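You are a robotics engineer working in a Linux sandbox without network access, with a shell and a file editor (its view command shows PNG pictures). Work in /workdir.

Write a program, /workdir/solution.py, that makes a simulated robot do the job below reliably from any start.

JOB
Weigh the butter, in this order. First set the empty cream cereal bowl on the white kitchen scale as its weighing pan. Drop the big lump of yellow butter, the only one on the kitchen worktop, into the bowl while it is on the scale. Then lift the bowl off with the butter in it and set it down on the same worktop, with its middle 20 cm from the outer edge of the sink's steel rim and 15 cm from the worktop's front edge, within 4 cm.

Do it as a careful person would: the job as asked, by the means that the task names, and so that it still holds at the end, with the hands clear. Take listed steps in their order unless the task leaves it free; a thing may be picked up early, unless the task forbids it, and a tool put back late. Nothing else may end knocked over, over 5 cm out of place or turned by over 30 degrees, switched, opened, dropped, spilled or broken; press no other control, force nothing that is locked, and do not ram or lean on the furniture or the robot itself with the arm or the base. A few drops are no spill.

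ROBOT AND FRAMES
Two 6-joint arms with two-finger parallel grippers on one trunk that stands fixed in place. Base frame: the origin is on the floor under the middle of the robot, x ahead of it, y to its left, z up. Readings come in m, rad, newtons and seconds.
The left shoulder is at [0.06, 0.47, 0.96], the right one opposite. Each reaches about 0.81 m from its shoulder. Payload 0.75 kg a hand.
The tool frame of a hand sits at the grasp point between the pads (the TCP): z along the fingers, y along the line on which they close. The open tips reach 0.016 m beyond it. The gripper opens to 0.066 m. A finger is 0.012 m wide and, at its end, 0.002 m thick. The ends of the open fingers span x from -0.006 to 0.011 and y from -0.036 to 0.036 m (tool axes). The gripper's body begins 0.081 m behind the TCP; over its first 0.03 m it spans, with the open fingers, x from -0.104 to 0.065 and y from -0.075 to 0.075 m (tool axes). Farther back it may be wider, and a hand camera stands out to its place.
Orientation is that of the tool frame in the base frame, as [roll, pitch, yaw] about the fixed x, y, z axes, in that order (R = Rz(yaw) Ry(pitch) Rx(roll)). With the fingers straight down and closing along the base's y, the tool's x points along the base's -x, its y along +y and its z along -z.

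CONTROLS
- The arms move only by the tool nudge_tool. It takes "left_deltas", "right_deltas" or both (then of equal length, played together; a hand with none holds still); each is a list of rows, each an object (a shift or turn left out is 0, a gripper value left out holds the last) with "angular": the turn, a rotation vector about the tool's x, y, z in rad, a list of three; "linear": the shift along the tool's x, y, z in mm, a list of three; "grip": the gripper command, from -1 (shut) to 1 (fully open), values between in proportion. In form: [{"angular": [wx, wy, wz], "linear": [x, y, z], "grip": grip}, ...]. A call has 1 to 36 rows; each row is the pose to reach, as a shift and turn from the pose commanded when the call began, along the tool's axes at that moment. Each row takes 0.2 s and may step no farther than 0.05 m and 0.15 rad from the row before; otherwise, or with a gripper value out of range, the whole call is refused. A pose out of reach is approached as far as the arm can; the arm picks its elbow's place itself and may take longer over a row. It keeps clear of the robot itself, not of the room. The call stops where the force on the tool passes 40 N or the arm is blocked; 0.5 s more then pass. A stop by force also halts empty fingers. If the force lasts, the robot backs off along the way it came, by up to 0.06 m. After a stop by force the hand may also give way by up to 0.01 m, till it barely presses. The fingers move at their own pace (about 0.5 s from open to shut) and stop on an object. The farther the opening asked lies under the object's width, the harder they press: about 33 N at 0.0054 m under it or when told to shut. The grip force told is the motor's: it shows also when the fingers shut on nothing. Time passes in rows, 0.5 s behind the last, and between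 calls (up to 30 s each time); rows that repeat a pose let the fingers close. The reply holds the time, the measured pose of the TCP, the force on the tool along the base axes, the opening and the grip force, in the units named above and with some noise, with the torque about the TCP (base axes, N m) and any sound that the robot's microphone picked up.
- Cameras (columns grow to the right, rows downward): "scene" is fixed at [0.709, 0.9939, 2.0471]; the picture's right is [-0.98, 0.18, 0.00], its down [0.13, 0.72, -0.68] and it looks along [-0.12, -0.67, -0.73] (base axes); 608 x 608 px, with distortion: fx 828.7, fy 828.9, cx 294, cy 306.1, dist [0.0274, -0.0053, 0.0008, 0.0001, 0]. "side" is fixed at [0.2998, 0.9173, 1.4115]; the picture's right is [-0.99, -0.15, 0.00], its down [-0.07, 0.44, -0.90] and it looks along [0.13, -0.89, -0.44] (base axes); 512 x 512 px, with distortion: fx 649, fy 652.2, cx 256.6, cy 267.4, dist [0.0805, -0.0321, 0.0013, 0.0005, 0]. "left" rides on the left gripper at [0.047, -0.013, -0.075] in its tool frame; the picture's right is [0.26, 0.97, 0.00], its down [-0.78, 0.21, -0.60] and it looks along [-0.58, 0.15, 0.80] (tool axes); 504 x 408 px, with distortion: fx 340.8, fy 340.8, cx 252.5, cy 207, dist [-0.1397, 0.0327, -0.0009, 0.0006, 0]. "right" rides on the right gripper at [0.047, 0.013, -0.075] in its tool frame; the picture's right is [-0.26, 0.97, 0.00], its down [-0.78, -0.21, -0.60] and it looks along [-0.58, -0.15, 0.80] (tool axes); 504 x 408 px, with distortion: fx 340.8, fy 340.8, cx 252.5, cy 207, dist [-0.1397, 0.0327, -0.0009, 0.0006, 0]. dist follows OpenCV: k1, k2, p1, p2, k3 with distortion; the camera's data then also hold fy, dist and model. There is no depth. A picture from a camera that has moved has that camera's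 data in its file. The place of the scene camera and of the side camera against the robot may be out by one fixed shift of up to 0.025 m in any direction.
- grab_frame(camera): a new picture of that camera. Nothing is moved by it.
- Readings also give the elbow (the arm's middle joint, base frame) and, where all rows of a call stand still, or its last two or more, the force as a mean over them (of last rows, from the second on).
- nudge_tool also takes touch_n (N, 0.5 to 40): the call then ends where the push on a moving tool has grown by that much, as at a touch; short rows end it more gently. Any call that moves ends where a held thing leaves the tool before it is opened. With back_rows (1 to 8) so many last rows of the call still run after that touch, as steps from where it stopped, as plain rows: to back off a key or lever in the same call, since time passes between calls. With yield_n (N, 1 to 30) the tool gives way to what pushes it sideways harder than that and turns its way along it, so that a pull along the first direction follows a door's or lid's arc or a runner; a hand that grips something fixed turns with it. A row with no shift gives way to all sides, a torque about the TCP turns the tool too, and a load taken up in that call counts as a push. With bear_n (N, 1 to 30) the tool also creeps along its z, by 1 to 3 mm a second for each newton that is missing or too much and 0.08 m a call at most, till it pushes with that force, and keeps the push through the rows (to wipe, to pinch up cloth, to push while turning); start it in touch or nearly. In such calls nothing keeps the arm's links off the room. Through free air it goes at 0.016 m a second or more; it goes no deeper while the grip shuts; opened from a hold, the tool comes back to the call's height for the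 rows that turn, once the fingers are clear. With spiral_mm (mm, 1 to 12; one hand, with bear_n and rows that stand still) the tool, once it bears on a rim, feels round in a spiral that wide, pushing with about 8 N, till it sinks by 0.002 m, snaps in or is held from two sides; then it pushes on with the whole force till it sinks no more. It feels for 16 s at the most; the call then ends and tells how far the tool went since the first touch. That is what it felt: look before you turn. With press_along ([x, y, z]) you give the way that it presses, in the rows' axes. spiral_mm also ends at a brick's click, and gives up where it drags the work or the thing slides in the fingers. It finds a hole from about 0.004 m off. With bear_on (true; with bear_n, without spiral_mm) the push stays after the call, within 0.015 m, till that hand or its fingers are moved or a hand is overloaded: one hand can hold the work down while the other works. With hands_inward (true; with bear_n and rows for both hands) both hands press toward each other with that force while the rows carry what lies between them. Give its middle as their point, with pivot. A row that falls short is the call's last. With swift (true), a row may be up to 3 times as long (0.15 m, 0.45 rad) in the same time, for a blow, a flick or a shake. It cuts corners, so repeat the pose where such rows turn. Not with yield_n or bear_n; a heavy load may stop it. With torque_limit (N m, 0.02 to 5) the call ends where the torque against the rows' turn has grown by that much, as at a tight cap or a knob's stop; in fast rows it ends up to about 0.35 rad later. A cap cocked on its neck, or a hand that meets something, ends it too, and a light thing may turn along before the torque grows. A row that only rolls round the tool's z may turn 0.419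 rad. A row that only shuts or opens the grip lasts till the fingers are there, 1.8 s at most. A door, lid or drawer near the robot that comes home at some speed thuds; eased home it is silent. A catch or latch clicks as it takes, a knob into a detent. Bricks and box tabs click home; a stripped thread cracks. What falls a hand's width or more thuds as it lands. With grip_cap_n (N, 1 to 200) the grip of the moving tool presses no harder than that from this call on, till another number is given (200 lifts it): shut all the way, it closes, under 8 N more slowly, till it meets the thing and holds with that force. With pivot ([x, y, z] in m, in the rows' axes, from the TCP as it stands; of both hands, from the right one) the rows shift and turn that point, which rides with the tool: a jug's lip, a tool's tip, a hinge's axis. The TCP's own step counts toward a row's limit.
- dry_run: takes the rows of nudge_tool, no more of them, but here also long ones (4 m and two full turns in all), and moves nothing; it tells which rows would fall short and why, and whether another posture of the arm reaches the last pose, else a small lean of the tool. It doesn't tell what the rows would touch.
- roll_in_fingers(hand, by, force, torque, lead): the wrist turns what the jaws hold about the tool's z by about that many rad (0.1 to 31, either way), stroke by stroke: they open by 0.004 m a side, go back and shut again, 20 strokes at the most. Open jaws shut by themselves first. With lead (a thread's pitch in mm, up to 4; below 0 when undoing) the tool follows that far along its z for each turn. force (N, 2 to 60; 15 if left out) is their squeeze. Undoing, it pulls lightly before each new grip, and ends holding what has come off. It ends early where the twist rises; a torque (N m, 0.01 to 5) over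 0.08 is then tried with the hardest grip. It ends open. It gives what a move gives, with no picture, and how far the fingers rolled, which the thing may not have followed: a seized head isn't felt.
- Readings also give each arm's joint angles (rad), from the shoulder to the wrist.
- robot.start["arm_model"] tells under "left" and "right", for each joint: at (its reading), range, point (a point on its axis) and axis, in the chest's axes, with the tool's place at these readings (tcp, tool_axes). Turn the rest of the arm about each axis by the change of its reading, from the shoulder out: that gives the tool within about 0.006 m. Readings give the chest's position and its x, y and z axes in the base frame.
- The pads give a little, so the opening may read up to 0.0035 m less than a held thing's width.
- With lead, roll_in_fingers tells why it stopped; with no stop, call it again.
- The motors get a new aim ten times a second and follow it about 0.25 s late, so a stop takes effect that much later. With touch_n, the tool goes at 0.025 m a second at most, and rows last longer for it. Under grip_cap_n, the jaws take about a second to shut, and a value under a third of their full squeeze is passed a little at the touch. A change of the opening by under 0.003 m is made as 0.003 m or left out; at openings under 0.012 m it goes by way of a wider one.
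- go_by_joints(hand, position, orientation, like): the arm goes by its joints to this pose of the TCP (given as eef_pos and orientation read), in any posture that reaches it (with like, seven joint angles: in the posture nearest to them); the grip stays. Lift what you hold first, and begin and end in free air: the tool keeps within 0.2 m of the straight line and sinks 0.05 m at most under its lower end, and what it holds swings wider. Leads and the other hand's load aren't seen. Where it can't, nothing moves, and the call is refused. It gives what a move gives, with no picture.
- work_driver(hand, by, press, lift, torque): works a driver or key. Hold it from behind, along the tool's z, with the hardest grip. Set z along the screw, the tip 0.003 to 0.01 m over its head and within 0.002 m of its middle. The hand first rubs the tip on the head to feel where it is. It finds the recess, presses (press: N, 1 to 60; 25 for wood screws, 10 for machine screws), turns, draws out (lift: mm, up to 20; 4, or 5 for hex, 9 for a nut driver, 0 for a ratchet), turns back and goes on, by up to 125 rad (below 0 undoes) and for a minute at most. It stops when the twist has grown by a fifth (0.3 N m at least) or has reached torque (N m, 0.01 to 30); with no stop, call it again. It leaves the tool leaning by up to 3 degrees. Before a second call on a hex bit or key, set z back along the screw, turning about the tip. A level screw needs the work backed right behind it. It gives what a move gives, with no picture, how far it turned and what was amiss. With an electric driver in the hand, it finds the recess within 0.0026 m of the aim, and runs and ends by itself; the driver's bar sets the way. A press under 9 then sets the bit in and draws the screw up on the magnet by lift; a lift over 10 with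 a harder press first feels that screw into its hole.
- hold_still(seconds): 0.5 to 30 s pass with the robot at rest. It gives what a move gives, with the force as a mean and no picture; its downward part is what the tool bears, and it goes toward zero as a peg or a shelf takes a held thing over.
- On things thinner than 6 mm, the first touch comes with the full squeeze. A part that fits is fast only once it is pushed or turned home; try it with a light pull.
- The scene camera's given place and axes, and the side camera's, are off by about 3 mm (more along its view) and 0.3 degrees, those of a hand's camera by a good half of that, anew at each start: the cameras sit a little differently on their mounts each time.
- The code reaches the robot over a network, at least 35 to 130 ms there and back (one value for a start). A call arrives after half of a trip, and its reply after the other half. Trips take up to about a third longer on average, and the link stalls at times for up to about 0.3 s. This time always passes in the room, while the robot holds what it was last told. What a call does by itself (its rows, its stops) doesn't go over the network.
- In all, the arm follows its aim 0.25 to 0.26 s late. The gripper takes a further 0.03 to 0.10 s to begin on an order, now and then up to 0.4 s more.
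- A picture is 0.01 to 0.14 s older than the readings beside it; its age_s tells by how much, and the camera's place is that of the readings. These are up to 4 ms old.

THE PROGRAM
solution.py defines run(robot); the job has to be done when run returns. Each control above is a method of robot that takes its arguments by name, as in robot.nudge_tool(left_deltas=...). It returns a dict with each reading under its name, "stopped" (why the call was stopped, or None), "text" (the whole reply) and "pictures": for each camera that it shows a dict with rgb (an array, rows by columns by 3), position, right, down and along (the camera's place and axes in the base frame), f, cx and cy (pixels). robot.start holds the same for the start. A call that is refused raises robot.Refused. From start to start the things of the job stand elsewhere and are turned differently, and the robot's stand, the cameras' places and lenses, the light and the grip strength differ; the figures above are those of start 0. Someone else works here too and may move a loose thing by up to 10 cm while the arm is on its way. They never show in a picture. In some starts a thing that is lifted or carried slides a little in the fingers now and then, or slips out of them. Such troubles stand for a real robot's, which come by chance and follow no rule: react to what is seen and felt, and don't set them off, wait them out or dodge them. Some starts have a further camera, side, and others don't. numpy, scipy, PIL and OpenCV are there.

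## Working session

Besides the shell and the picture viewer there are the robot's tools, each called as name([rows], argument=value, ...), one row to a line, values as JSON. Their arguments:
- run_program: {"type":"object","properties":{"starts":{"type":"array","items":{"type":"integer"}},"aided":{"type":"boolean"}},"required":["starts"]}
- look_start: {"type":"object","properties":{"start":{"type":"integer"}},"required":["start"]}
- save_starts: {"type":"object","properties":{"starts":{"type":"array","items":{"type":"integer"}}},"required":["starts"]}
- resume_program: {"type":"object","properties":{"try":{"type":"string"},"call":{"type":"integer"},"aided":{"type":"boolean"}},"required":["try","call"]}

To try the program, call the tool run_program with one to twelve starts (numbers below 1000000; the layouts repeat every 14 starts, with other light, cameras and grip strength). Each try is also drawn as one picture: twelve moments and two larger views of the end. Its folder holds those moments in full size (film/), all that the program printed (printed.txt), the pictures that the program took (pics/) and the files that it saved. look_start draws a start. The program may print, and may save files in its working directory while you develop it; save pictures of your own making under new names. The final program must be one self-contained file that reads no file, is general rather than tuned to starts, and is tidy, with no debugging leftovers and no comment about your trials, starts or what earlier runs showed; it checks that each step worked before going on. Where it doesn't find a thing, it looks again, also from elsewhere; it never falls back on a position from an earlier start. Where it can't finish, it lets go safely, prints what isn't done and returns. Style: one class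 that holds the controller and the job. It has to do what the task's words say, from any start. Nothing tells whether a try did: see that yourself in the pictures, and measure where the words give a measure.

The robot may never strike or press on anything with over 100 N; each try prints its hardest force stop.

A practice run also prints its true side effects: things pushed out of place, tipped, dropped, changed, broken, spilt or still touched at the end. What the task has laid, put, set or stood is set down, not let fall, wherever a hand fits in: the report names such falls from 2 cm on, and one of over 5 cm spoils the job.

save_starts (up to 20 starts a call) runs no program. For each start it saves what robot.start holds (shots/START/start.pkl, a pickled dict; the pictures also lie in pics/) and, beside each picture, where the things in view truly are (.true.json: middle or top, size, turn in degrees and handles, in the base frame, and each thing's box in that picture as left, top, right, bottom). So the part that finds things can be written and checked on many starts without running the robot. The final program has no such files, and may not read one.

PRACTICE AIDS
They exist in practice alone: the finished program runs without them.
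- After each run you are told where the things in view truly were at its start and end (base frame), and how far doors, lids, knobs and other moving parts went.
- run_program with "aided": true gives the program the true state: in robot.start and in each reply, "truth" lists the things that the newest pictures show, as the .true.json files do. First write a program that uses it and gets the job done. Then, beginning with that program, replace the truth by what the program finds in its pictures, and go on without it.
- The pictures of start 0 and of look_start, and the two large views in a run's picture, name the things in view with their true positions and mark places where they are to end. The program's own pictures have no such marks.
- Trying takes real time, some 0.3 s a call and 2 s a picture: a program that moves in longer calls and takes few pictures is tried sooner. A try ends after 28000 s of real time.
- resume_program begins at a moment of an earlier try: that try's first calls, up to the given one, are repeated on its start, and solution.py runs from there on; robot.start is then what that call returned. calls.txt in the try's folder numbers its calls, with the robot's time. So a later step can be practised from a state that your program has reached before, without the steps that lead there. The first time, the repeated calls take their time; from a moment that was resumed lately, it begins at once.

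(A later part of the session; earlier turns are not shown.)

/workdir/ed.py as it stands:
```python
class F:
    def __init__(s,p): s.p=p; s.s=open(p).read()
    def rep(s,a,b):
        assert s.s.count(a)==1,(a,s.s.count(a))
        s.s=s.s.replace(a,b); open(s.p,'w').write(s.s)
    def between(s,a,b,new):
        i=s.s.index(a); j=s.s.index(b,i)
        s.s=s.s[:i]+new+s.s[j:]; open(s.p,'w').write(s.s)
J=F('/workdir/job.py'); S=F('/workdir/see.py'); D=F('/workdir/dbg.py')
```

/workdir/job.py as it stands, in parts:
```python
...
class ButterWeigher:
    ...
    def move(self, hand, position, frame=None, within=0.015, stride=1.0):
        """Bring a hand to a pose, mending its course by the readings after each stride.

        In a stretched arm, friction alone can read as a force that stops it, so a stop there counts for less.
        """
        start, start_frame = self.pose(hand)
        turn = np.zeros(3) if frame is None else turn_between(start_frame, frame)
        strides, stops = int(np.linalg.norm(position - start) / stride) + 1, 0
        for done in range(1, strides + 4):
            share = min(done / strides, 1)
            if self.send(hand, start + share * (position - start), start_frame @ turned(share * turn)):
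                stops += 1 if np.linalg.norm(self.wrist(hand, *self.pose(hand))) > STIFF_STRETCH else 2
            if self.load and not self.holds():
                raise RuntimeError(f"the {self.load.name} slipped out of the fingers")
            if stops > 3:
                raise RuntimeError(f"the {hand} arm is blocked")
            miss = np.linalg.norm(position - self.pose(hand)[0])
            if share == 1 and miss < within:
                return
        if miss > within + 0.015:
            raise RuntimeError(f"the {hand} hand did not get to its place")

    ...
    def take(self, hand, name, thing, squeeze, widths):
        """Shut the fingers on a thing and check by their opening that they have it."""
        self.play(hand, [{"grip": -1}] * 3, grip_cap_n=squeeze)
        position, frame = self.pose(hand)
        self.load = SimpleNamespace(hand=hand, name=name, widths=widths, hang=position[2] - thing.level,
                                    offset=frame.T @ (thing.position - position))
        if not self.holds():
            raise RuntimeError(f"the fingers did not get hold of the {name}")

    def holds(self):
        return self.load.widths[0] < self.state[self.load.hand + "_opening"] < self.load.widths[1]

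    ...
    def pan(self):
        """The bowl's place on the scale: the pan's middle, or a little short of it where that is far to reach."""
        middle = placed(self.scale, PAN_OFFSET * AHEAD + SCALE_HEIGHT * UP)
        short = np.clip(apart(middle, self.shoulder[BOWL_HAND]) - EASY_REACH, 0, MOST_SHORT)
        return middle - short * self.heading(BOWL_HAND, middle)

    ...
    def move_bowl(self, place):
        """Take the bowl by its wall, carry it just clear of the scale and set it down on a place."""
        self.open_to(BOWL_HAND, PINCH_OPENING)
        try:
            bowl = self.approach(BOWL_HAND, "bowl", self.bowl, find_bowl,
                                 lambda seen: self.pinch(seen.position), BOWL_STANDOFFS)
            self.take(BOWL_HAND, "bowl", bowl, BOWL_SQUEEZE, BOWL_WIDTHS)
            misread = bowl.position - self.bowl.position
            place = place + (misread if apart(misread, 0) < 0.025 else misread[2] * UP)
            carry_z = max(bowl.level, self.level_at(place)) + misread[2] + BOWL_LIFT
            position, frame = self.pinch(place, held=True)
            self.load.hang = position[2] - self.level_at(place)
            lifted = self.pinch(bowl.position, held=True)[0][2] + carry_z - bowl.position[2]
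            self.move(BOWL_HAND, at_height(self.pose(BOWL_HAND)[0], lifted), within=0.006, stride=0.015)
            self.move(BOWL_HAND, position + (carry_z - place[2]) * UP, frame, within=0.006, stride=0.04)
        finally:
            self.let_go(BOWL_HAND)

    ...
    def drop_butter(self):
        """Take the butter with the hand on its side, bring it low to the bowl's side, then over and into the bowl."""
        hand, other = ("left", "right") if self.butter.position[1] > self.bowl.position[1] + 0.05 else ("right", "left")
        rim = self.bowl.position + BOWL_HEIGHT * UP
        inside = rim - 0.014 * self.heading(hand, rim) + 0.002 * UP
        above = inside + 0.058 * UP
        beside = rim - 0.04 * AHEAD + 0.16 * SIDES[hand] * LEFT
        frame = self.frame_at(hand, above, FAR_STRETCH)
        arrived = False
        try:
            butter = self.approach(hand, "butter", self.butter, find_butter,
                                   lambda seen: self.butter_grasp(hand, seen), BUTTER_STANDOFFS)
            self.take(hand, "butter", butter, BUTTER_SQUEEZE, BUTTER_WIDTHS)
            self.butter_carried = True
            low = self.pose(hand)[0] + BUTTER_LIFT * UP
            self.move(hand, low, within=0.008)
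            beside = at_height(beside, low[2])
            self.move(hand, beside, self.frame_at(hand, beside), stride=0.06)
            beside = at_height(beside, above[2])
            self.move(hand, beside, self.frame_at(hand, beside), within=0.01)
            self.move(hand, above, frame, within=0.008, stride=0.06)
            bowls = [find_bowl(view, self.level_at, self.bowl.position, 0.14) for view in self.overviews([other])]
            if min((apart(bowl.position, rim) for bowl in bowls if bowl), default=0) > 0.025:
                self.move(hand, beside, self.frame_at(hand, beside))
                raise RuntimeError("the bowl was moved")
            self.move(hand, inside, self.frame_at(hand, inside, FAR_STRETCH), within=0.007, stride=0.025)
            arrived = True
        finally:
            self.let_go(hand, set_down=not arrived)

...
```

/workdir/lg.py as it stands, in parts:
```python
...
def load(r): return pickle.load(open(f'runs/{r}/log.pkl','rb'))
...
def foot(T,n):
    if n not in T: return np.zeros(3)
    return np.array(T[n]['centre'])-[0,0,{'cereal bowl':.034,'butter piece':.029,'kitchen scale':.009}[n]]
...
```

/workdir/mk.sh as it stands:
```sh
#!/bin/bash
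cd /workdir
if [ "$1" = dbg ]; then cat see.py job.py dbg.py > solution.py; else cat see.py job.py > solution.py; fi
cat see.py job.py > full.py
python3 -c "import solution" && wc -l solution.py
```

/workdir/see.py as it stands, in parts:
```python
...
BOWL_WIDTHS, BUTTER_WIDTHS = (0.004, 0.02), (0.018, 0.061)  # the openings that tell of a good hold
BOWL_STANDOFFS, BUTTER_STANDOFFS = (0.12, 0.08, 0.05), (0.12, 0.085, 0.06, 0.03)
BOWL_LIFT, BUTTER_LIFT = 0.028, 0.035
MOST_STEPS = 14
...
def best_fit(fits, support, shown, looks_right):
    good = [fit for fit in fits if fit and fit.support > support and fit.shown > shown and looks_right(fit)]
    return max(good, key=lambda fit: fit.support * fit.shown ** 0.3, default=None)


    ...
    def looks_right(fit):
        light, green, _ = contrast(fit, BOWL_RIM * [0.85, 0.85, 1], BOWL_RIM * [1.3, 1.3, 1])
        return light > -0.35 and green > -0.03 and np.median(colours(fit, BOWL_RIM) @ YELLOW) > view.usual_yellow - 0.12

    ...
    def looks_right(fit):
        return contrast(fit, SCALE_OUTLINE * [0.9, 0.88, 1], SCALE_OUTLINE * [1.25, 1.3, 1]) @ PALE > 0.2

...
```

```bash
cd /workdir && python3 lg.py 009_start0 60 200 nudge_tool,survey,find_butter drop_butter,let_go | cut -c1-190; echo; python3 lg.py 009_start10 0 400 nudge_tool move_bowl | grep -v "approach\|open_to l r1\|back_off" | cut -c1-150
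```

```text
60 let_go.lower l r2 p[516,79,978] e[0,0,-3] lean25 F8 q3 1.05 op8.4
61 let_go.lower l r2 p[518,78,973] e[1,-1,-2] lean26 F23 q3 1.07 op8.4
62 let_go.lower l r2 p[518,78,972] e[2,-2,4] lean27 F6 q3 1.08 op8.4
63 let_go.lower l r2 p[518,78,972] e[4,-3,9] lean27 F17 q3 1.08 op8.4
64 let_go.open_to l r3 p[518,78,972] e[4,-3,10] lean27 F13 q3 1.08 op50.3 | bowl[572,32,928] t0 but[365,-99,910] t0
65 back_off.move l r2 p[514,81,974] e[0,0,-2] lean25 F17 q3 1.07 op50.3
66 back_off.move l r2 p[517,78,995] e[-1,1,-5] lean26 F23 q3 1.00 op50.3
67 back_off.move l r3 p[512,84,1010] e[1,-1,-23] lean26 F8 q3 1.00 op50.3
68 back_off.move l r2 p[505,90,1040] e[3,-1,-18] lean27 F11 q3 1.00 op50.3
69 back_off.move l r2 p[496,98,1058] e[4,-1,-19] lean26 F11 q3 1.00 op50.3
84    find_butter eye[705,988,2047] d[6,-4,0] s0.74 sh1.00 stand1
85    find_butter eye[432,479,1265] d[5,-3,-1] s0.83 sh1.00 stand1
86    find_butter eye[446,-412,1242] d[5,3,0] s0.77 sh1.00 stand1
87    find_butter eye[294,931,1411] d[6,-4,0] s0.77 sh1.00 stand1
88 SURVEY {'scale': '[555,28,910]', 'bowl': '[576,28,928]', 'butter': '[371,-103,910]', 'goal': '[479,230,910]'} False | true ('[568,30,928]', '[572,32,928]', '[365,-99,910]')
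89 approach.move r r10 p[372,-106,1052] e[1,-2,-3] lean1 F26 q3 0.95 op65.9
91    find_butter eye[390,-151,1126] d[-5,3,1] s0.79 sh1.00 stand1
92 approach.move r r2 p[362,-94,1020] e[4,1,-17] lean0 F27 q3 1.08 op65.9
94    find_butter eye[377,-140,1094] d[-4,2,1] s0.77 sh1.00 stand1
95 approach.move r r2 p[359,-97,997] e[2,2,-18] lean1 F26 q3 1.17 op65.9
97    find_butter eye[376,-142,1071] d[-4,1,0] s0.78 sh1.00 stand1
98 approach.move r r2 p[361,-99,969] e[2,0,-15] lean0 F22 q3 1.28 op65.9
100    find_butter eye[378,-145,1042] d[-3,0,0] s0.80 sh1.00 stand1
101 approach.move r r2 p[361,-100,956] e[2,-1,-3] lean1 F10 q3 1.32 op65.9
102 approach.move r r2 p[362,-99,941] e[2,-1,2] lean1 F8 q3 1.35 op65.9
103 approach.move r r2 p[362,-100,934] e[1,-2,1] lean0 F12 q3 1.35 op65.9
104 drop_butter.take r r3 p[361,-100,934] e[1,-2,0] lean0 F15 q3 1.35 op35.2 | bowl[572,32,928] t0 but[363,-101,910] t0
105 drop_butter.move r r5 p[360,-101,962] e[0,-3,-23] lean1 F10 q3 1.28 op35.2
106 drop_butter.move r r11 p[417,-110,966] e[-2,-2,-3] lean6 F23 q3 1.21 op35.2
107 drop_butter.move r r11 p[477,-121,968] e[-2,-1,-1] lean12 F5 q3 1.12 op26.2 !!stopped in row 11 (right hand): the held thing left the tool; the commanded pose is now th
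108 drop_butter.move r r11 p[532,-132,973] e[-4,0,4] lean17 F27 q3 0.98 op23.2
109 drop_butter.move r r9 p[536,-132,1055] e[0,3,-21] lean27 F8 q3 0.96 op23.2
110 drop_butter.move r r6 p[547,-84,1056] e[-3,-2,5] lean36 F16 q3 0.92 op0.0 !!stopped in row 6 (right hand): the held thing left the tool; the commanded pose is now the
111 let_go.open_to r r3 p[548,-84,1056] e[1,1,0] lean36 F7 q3 0.92 op50.0 | bowl[572,32,928] t0 but[544,-122,910] t0
126    find_butter eye[705,988,2047] d[4,-7,0] s0.86 sh0.63 stand1
127    find_butter eye[433,480,1264] None
128    find_butter eye[441,-422,1240] d[3,-2,8] s0.80 sh1.00 stand1
129    find_butter eye[294,931,1411] None
134 SURVEY {'scale': '[555,28,910]', 'bowl': '[576,28,928]', 'butter': '[548,-129,910]', 'goal': '[479,230,910]'} False | true ('[568,30,928]', '[572,32,928]', '[544,-122,910]')
135 approach.move r r9 p[510,-157,1054] e[-2,-3,5] lean21 F23 q3 1.05 op65.9
137    find_butter eye[506,-218,1118] d[-5,3,-1] s0.76 sh1.00 stand1
138 approach.move r r12 p[523,-134,1018] e[0,0,7] lean18 F29 q3 0.90 op65.9
140    find_butter eye[467,-174,1074] d[-6,1,3] s0.82 sh1.00 stand1
141 approach.move r r2 p[526,-130,995] e[1,1,12] lean17 F9 q3 0.94 op65.9
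143    find_butter eye[467,-165,1051] d[-6,1,3] s0.83 sh1.00 stand1
144 approach.move r r2 p[532,-127,962] e[3,1,11] lean17 F8 q3 0.97 op65.9
146    find_butter eye[473,-160,1020] d[-5,0,1] s0.83 sh1.00 stand1
147 approach.move r r2 p[535,-125,944] e[2,1,11] lean16 F6 q3 0.98 op65.9
148 approach.move r r2 p[538,-123,931] e[1,-1,8] lean16 F19 q3 0.98 op65.9
149 approach.move r r2 p[539,-122,935] e[1,-1,6] lean16 F19 q3 0.96 op65.9
150 drop_butter.take r r3 p[540,-120,935] e[2,1,7] lean17 F12 q3 0.96 op34.6 | bowl[572,32,928] t0 but[543,-119,910] t0
151 drop_butter.move r r4 p[539,-121,964] e[1,0,0] lean16 F25 q3 0.87 op34.6
152 drop_butter.move r r3 p[537,-130,966] e[2,2,-16] lean17 F29 q3 0.95 op34.6
153 drop_butter.move r r7 p[536,-132,1052] e[2,3,-21] lean27 F9 q3 0.95 op34.6
154 drop_butter.move r r5 p[546,-83,1054] e[-1,-1,6] lean35 F26 q3 0.91 op34.6
155 drop_butter.move r r5 p[556,-34,1054] e[-1,-3,5] lean44 F29 q3 0.86 op34.6
156 drop_butter.move r r5 p[565,19,1056] e[-2,-2,4] lean52 F33 q3 0.71 op34.6
163 drop_butter.move r r3 p[566,21,1038] e[-2,0,6] lean51 F28 q3 0.70 op34.6
164 drop_butter.move r r3 p[566,20,1020] e[-1,1,10] lean49 F10 q3 0.69 op34.6
165 drop_butter.move r r3 p[566,19,994] e[0,1,8] lean46 F22 q3 0.69 op34.6
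166 let_go.open_to r r3 p[566,18,992] e[-1,0,5] lean45 F2 q3 0.69 op49.6 | bowl[572,32,928] t0 but[580,36,936] t0
167 back_off.move r r2 p[566,18,1006] e[0,1,7] lean45 F36 q3 0.63 op49.6
168 back_off.move r r2 p[567,18,1012] e[0,1,7] lean45 F36 q3 0.57 op49.6
169 back_off.move r r3 p[554,6,1023] e[1,2,-20] lean44 F38 q3 0.72 op49.6
170 back_off.move r r2 p[543,-5,1054] e[3,2,-17] lean45 F36 q3 0.79 op49.6
185    find_butter eye[705,988,2047] None
186    find_butter eye[433,480,1264] None
187    find_butter eye[444,-423,1248] None
188    find_butter eye[294,931,1411] None
190 SURVEY {'scale': '[555,28,910]', 'bowl': '[576,28,928]', 'butter': None, 'goal': '[479,230,910]'} True | true ('[568,30,928]', '[572,32,928]', '[580,36,936]')

46 move_bowl.take l r3 p[579,176,956] e[-2,4,-8] lean26 F22 q3 1.15 op9.6 | bowl[636,138,911] t3 but[528,-314,910] t0
47 move_bowl.move l r2 p[578,176,960] e[-3,4,-15] lean25 F27 q3 1.13 op9.6 | bowl[636,138,915] t2 but[528,-314,910] t0
48 move_bowl.move l r4 p[579,175,976] e[-1,2,-38] lean26 F11 q3 1.08 op9.6 | bowl[637,137,931] t2 but[528,-314,910] t0
49 move_bowl.move l r3 p[580,175,990] e[0,0,-40] lean26 F14 q3 1.04 op9.6 | bowl[637,137,945] t2 but[528,-314,910] t0
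50 move_bowl.move l r2 p[580,176,1002] e[1,0,-43] lean26 F13 q3 1.01 op9.6 | bowl[638,138,958] t3 but[528,-314,910] t0
51 move_bowl.move l r4 p[564,144,1007] e[2,-1,-36] lean29 F33 q3 1.05 op9.6 | bowl[620,103,966] t5 but[528,-314,910] t0
52 move_bowl.move l r4 p[545,114,1000] e[3,0,-37] lean30 F26 q3 1.10 op9.6 | bowl[599,70,961] t6 but[528,-314,910] t0
53 move_bowl.move l r4 p[527,83,998] e[2,1,-37] lean32 F25 q3 1.13 op9.6 | bowl[578,35,962] t9 but[528,-314,910] t0
54 move_bowl.move l r4 p[510,52,999] e[0,3,-11] lean35 F3 q3 1.14 op9.6 | bowl[558,1,966] t11 but[528,-314,910] t0
55 move_bowl.move l r4 p[492,21,992] e[-1,4,-15] lean36 F9 q3 1.14 op9.6 | bowl[537,-32,961] t13 but[528,-314,910] t0
56 move_bowl.move l r4 p[476,-10,991] e[-2,4,-20] lean38 F27 q3 1.10 op9.6 | bowl[518,-66,963] t15 but[528,-314,910] t0
57 move_bowl.move l r4 p[458,-42,991] e[-2,5,-21] lean40 F28 q3 1.06 op9.6 | bowl[497,-100,966] t17 but[528,-314,910] t0
58 let_go.lower l r2 p[460,-44,992] e[0,3,-14] lean42 F4 q3 1.06 op9.6
59 let_go.lower l r2 p[459,-42,987] e[1,2,-13] lean41 F3 q3 1.07 op9.6
60 let_go.lower l r2 p[457,-42,980] e[-1,2,-14] lean40 F10 q3 1.09 op9.6
61 let_go.lower l r2 p[457,-42,974] e[-1,1,-14] lean40 F9 q3 1.10 op9.6
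62 let_go.lower l r2 p[458,-42,970] e[-2,1,-12] lean40 F8 q3 1.11 op9.6
63 let_go.lower l r2 p[458,-41,964] e[-2,1,-12] lean40 F7 q3 1.13 op9.6
64 let_go.lower l r2 p[458,-42,962] e[-1,0,-8] lean41 F9 q3 1.14 op9.6
65 let_go.lower l r2 p[459,-43,961] e[0,-1,-3] lean41 F7 q3 1.14 op9.6
66 let_go.open_to l r3 p[459,-42,959] e[-1,0,-5] lean41 F6 q3 1.15 op50.2 | bowl[503,-109,930] t4 but[528,-314,910] t0
165 move_bowl.take l r3 p[461,-51,967] e[-2,2,-15] lean39 F7 q3 1.00 op8.6 | bowl[497,-110,939] t14 but[497,-102,945] t14
166 move_bowl.move l r2 p[460,-50,974] e[-3,3,-22] lean38 F32 q3 0.97 op8.6 | bowl[496,-109,944] t13 but[496,-101,951] t13
167 move_bowl.move l r4 p[461,-52,992] e[-2,0,-42] lean38 F14 q3 0.91 op8.6 | bowl[498,-111,964] t14 but[498,-103,970] t14
168 move_bowl.move l r4 p[446,-19,993] e[0,-3,-43] lean36 F33 q3 1.11 op8.6 | bowl[484,-77,962] t11 but[484,-69,968] t11
169 move_bowl.move l r4 p[428,19,1003] e[0,-3,-37] lean34 F20 q3 1.30 op8.6 | bowl[468,-38,968] t9 but[468,-30,975] t9
170 move_bowl.move l r4 p[411,56,1004] e[0,-1,-33] lean31 F24 q3 1.46 op8.6 | bowl[451,0,968] t7 but[451,8,975] t7
171 move_bowl.move l r4 p[396,89,1011] e[0,-3,-28] lean30 F22 q3 1.58 op8.6 | bowl[437,34,972] t5 but[436,42,979] t5
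172 move_bowl.move l r4 p[378,127,1012] e[1,-3,-23] lean27 F21 q3 1.70 op8.6 | bowl[420,73,969] t2 but[420,80,977] t2
173 move_bowl.move l r3 p[378,129,1009] e[-1,1,-6] lean26 F6 q3 1.71 op8.6 | bowl[420,74,965] t2 but[419,82,973] t2
174 move_bowl.move l r2 p[378,127,1002] e[-2,2,-7] lean26 F4 q3 1.71 op8.6 | bowl[421,72,959] t1 but[420,80,966] t1
175 let_go.lower l r2 p[379,126,998] e[-1,1,-6] lean26 F5 q3 1.72 op8.6
176 let_go.lower l r2 p[379,128,992] e[-1,2,-6] lean26 F5 q3 1.74 op8.6
177 let_go.lower l r2 p[377,127,986] e[-2,2,-6] lean26 F6 q3 1.76 op8.6
178 let_go.lower l r2 p[378,126,980] e[-2,1,-6] lean26 F5 q3 1.76 op8.6
179 let_go.lower l r2 p[379,128,974] e[-2,2,-6] lean26 F5 q3 1.77 op8.6
180 let_go.lower l r2 p[379,128,967] e[-1,3,-6] lean26 F6 q3 1.79 op8.6
181 let_go.lower l r2 p[379,127,962] e[0,2,-6] lean26 F1 q3 1.80 op8.6
182 let_go.lower l r2 p[378,127,955] e[-1,2,-6] lean26 F2 q3 1.81 op8.6
183 let_go.lower l r2 p[379,126,954] e[-1,1,0] lean27 F10 q3 1.82 op8.6
184 let_go.lower l r2 p[380,125,953] e[1,-1,6] lean27 F16 q3 1.82 op8.6
185 let_go.open_to l r3 p[379,128,945] e[0,1,-3] lean26 F4 q3 1.83 op49.7 | bowl[422,69,910] t0 but[422,76,918] t0
```

View /workdir/runs/009_start0/film.png

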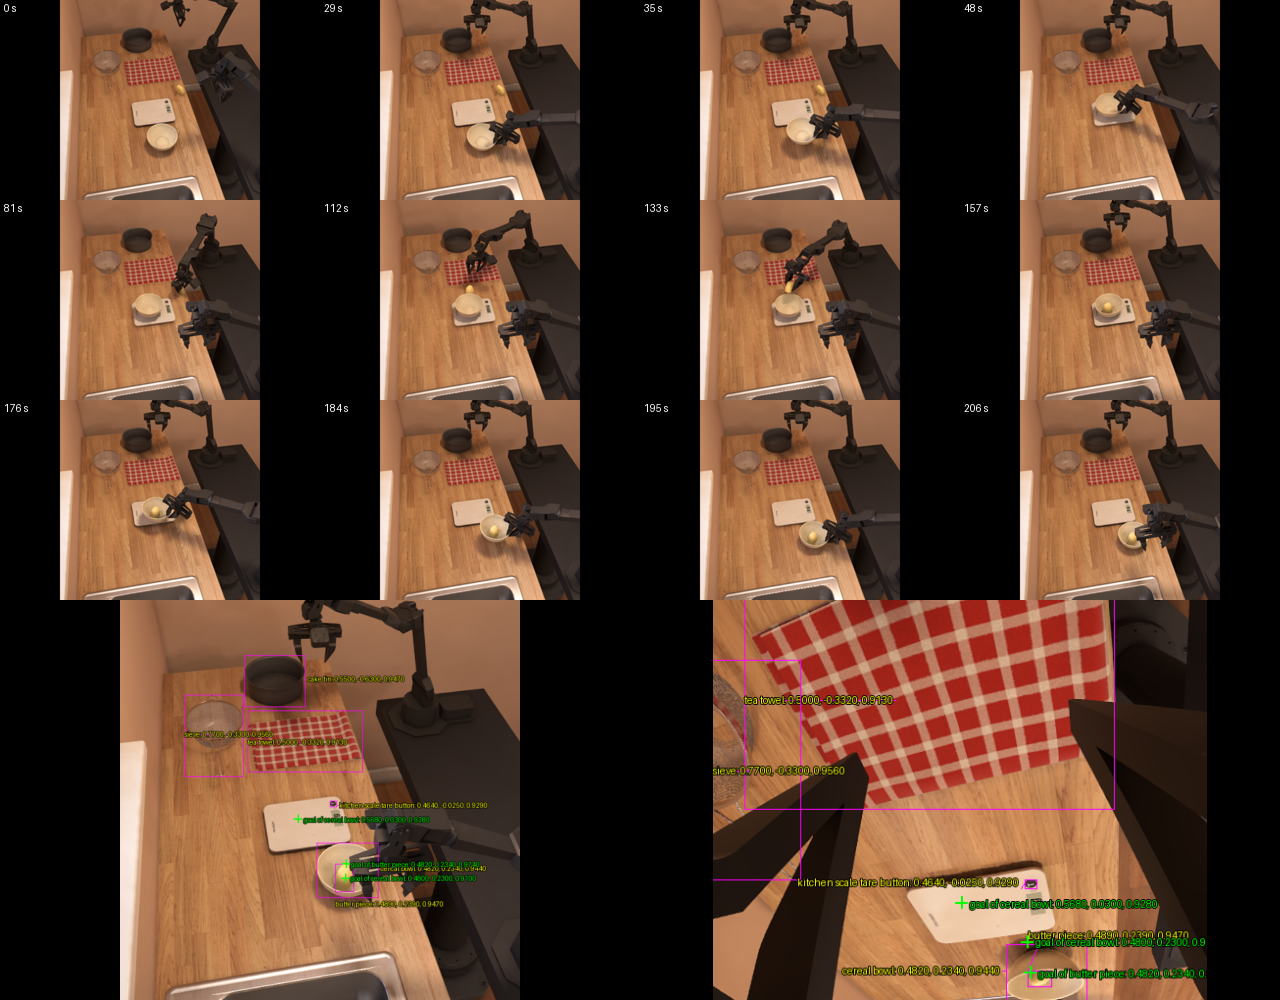

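```bash
cd /workdir && python3 - <<'E'
import lg
L=lg.load('009_start0')['log']
for n in (104,105,106,107,108,109,110):
    R=L[n]['reply']; print(n,R['time'],R['right_opening'],R['right_grasp_force'],R['stopped'])
print(L[107]['reply']['text']); print(L[110]['reply']['text'][:900])
print(L[107]['reply'].keys())
E
cat runs/009_start0/printed.txt; ls runs/009_start0 runs/009_start0/film
```

```text
104 81.4 0.0352 3.5 None
105 83.2 0.0352 4.2 None
106 86.0 0.0352 4.1 None
107 89.2 0.0262 4.0 stopped in row 11 (right hand): the held thing left the tool; the commanded pose is now the measured one
108 92.0 0.0232 4.7 None
109 94.5 0.0232 3.8 None
110 97.0 0.0 0.0 stopped in row 6 (right hand): the held thing left the tool; the commanded pose is now the measured one
time: 89.2
left_eef_pos: [0.4499, 0.4423, 1.1808]
left_orientation: [3.102, 0.023, 1.572]
left_wrist_force: [-2.4, 0.1, -3.3]
left_ft_torque: [-0.02, -0.26, 0.07]
left_opening: 0.0659
left_grasp_force: 0.1
left_joint angles: [0.061, 0.194, 0.0, 0.902, 0.021, 2.005, -1.499]
left_elbow: [0.176, 0.4631, 1.243]
right_eef_pos: [0.4773, -0.1207, 0.9676]
right_orientation: [-3.079, 0.201, -1.988]
right_wrist_force: [-3.5, -3.6, -1.3]
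right_ft_torque: [0.26, -0.17, -0.03]
right_opening: 0.0262
right_grasp_force: 4.0
right_joint angles: [0.684, 0.534, 0.0, 1.121, 0.035, 1.281, -0.469]
right_elbow: [0.2181, -0.341, 1.1881]
right joints allow a turn about the tool's z of: [3.491, -2.443]
chest position: [0.0001, -0.0, 0.9599]
chest axes: [[1.0, 0.0, 0.0], [0.0, 1.0, 0.0], [0.0, 0.0, 1.0]]
stopped in row 11 (right hand): the held thing left the tool; the commanded pose is now the measured one
time: 97.0
left_eef_pos: [0.4498, 0.4424, 1.181]
left_orientation: [3.103, 0.023, 1.572]
left_wrist_force: [-1.2, -0.1, -2.1]
left_ft_torque: [0.02, -0.17, 0.05]
left_opening: 0.0659
left_grasp_force: 0.1
left_joint angles: [0.061, 0.194, 0.0, 0.901, 0.021, 2.007, -1.499]
left_elbow: [0.176, 0.4631, 1.243]
right_eef_pos: [0.5469, -0.0843, 1.056]
right_orientation: [3.128, 0.625, -2.487]
right_wrist_force: [-12.2, -9.1, -5.3]
right_ft_torque: [0.23, -0.19, 0.01]
right_opening: 0.0
right_grasp_force: 0.0
right_joint angles: [0.668, 0.543, 0.0, 0.922, 0.007, 1.052, 0.007]
right_elbow: [0.2221, -0.3421, 1.186]
right joints allow a turn about the tool's z of: [2.967, -2.967]
chest position: [0.0001, -0.0, 0.9599]
chest axes: [[1.0, 0.0, 0.0], [0.0, 1.0, 0.0], [0.0, 0.0, 1.0]]
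stopped in row 6 (right hand): the held thing left the tool; the commanded pose is now the measured one
dict_keys(['stopped', 'text', 'time', 'left_eef_pos', 'left_orientation', 'left_wrist_force', 'left_ft_torque', 'left_opening', 'left_grasp_force', 'left_joint angles', 'left_elbow', 'right_eef_pos', 'right_orientation', 'right_wrist_force', 'right_ft_torque', 'right_opening', 'right_grasp_force', 'right_joint angles', 'right_elbow', "right joints allow a turn about the tool's z of", 'chest position', 'chest axes', 'stopped in row 11 (right hand)'])
Trouble in dropping the butter into the bowl: the butter slipped out of the fingers.
Done: the bowl with the butter stands 0.9 cm from its place.
runs/009_start0:
calls.txt
film
film.png
log.pkl
pics
printed.txt
solution.py

runs/009_start0/film:
00_0s.png
01_29s.png
02_35s.png
03_48s.png
04_81s.png
05_112s.png
06_133s.png
07_157s.png
08_176s.png
09_184s.png
10_195s.png
11_206s.png
```

```bash
cd /workdir && cat > e2.py <<'E'
from ed import *
J.rep('''            if self.load and not self.holds():
                raise RuntimeError(f"the {self.load.name} slipped out of the fingers")
''','''            if self.load and self.state[hand + "_opening"] < self.load.least_opening:
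                raise RuntimeError(f"the {self.load.name} {'slid in' if self.holds() else 'slipped out of'} the fingers")
''')
J.rep('''                                    offset=frame.T @ (thing.position - position))
''','''                                    offset=frame.T @ (thing.position - position),
                                    least_opening=max(self.state[hand + "_opening"] - 0.005, widths[0]))
''')
J.rep('''            self.move(hand, above, frame, within=0.008, stride=0.06)
''','''            self.load.least_opening = BUTTER_WIDTHS[0]  # so near the bowl, butter that slides is best carried on
            self.move(hand, above, frame, within=0.008, stride=0.06)
''')
J.rep('within=0.006, stride=0.04)','within=0.006, stride=0.03)')
S.rep('BOWL_LIFT, BUTTER_LIFT = 0.028, 0.035','BOWL_LIFT, BUTTER_LIFT = 0.022, 0.035')
S.rep('''    good = [fit for fit in fits if fit and fit.support > support and fit.shown > shown and looks_right(fit)]
''','''    good = [fit for fit in fits if fit and fit.support > support and fit.shown > shown
            and abs(fit.position[2] - fit.level) < 0.06 and looks_right(fit)]
''')
E
python3 e2.py && ./mk.sh dbg && cat > sm.py <<'E'
import sys,glob,os,lg,numpy as np
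from scipy.spatial.transform import Rotation as Rot
mm=lg.mm
for d in sorted(glob.glob(f'runs/{sys.argv[1]}_*'),key=lambda s:int(s.split('start')[1])):
    r=os.path.basename(d); L=lg.load(r); log=L['log']; out=[]
    N=[e for e in log if e['kind']=='nudge_tool']
    fmax=max(np.linalg.norm(e['reply'][('left' if 'left_deltas' in e['kw'] else 'right')+'_wrist_force']) for e in N)
    stops=[(e['n'],'left' if 'left the tool' in str(e['reply']['stopped']) else 'F' if e['reply']['stopped'] else 'short') for e in N if e['reply']['stopped'] or 'short' in e['reply']['text']]
    s=f"{r} L{int(r.split('start')[1])%14} Fmax{fmax:.0f} stops{stops}"
    if 'truth' in L['start']:
        segs=[];cur=None
        for e in N:
            T=e['truth']
            if e['tags'][-2:]==['move_bowl','take']: cur=[];segs.append(cur)
            elif e['tags'][-2:]==['move_bowl','move']: cur.append((lg.foot(T,'cereal bowl'),T['cereal bowl']['tilt']))
        for c in segs:
            if c: s+=' | z'+','.join(f"{(p[2]-.91)*1000-34*(1-np.cos(np.radians(t)))*-1-34*np.sin(np.radians(t)):.0f}" for p,t in c)+f" t{max(t for p,t in c)}"
        sv=[e for e in log if e['kind']=='survey']
        s+=' | pan '+' '.join(mm((lg.foot(e['truth'],'cereal bowl')-lg.pan(e['truth']))[:2]) for e in sv[1:-1])
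        e=sv[-1]; s+=' end '+mm((lg.foot(e['truth'],'cereal bowl')-lg.pan(e['truth'])-[-.088,.2,0])[:2])
    print(s)
E
python3 sm.py 009
```

```text
936 solution.py
009_start0 L0 Fmax38 stops[(107, 'left'), (110, 'left')] | z-0,23,38,50,52,49,46,48,49 t1 | z33,51,50,52,56,56,55,55,56,46 t4 | pan [4,2] [4,2] [4,2] end [2,4]
009_start5 L5 Fmax37 stops[] | z1,23,40,44,40,40,38,40,37 t14 | z23,30,37,42,40,40,39,34,36,31 t12 | pan [-7,19] [-7,19] end [-6,2]
009_start10 L10 Fmax33 stops[] | z4,20,34,46,53,48,47,50,44,45,48 t17 | z27,47,46,53,54,59,58,54,48 t14 | pan [-18,14] [-18,14] end [-8,-11]
```

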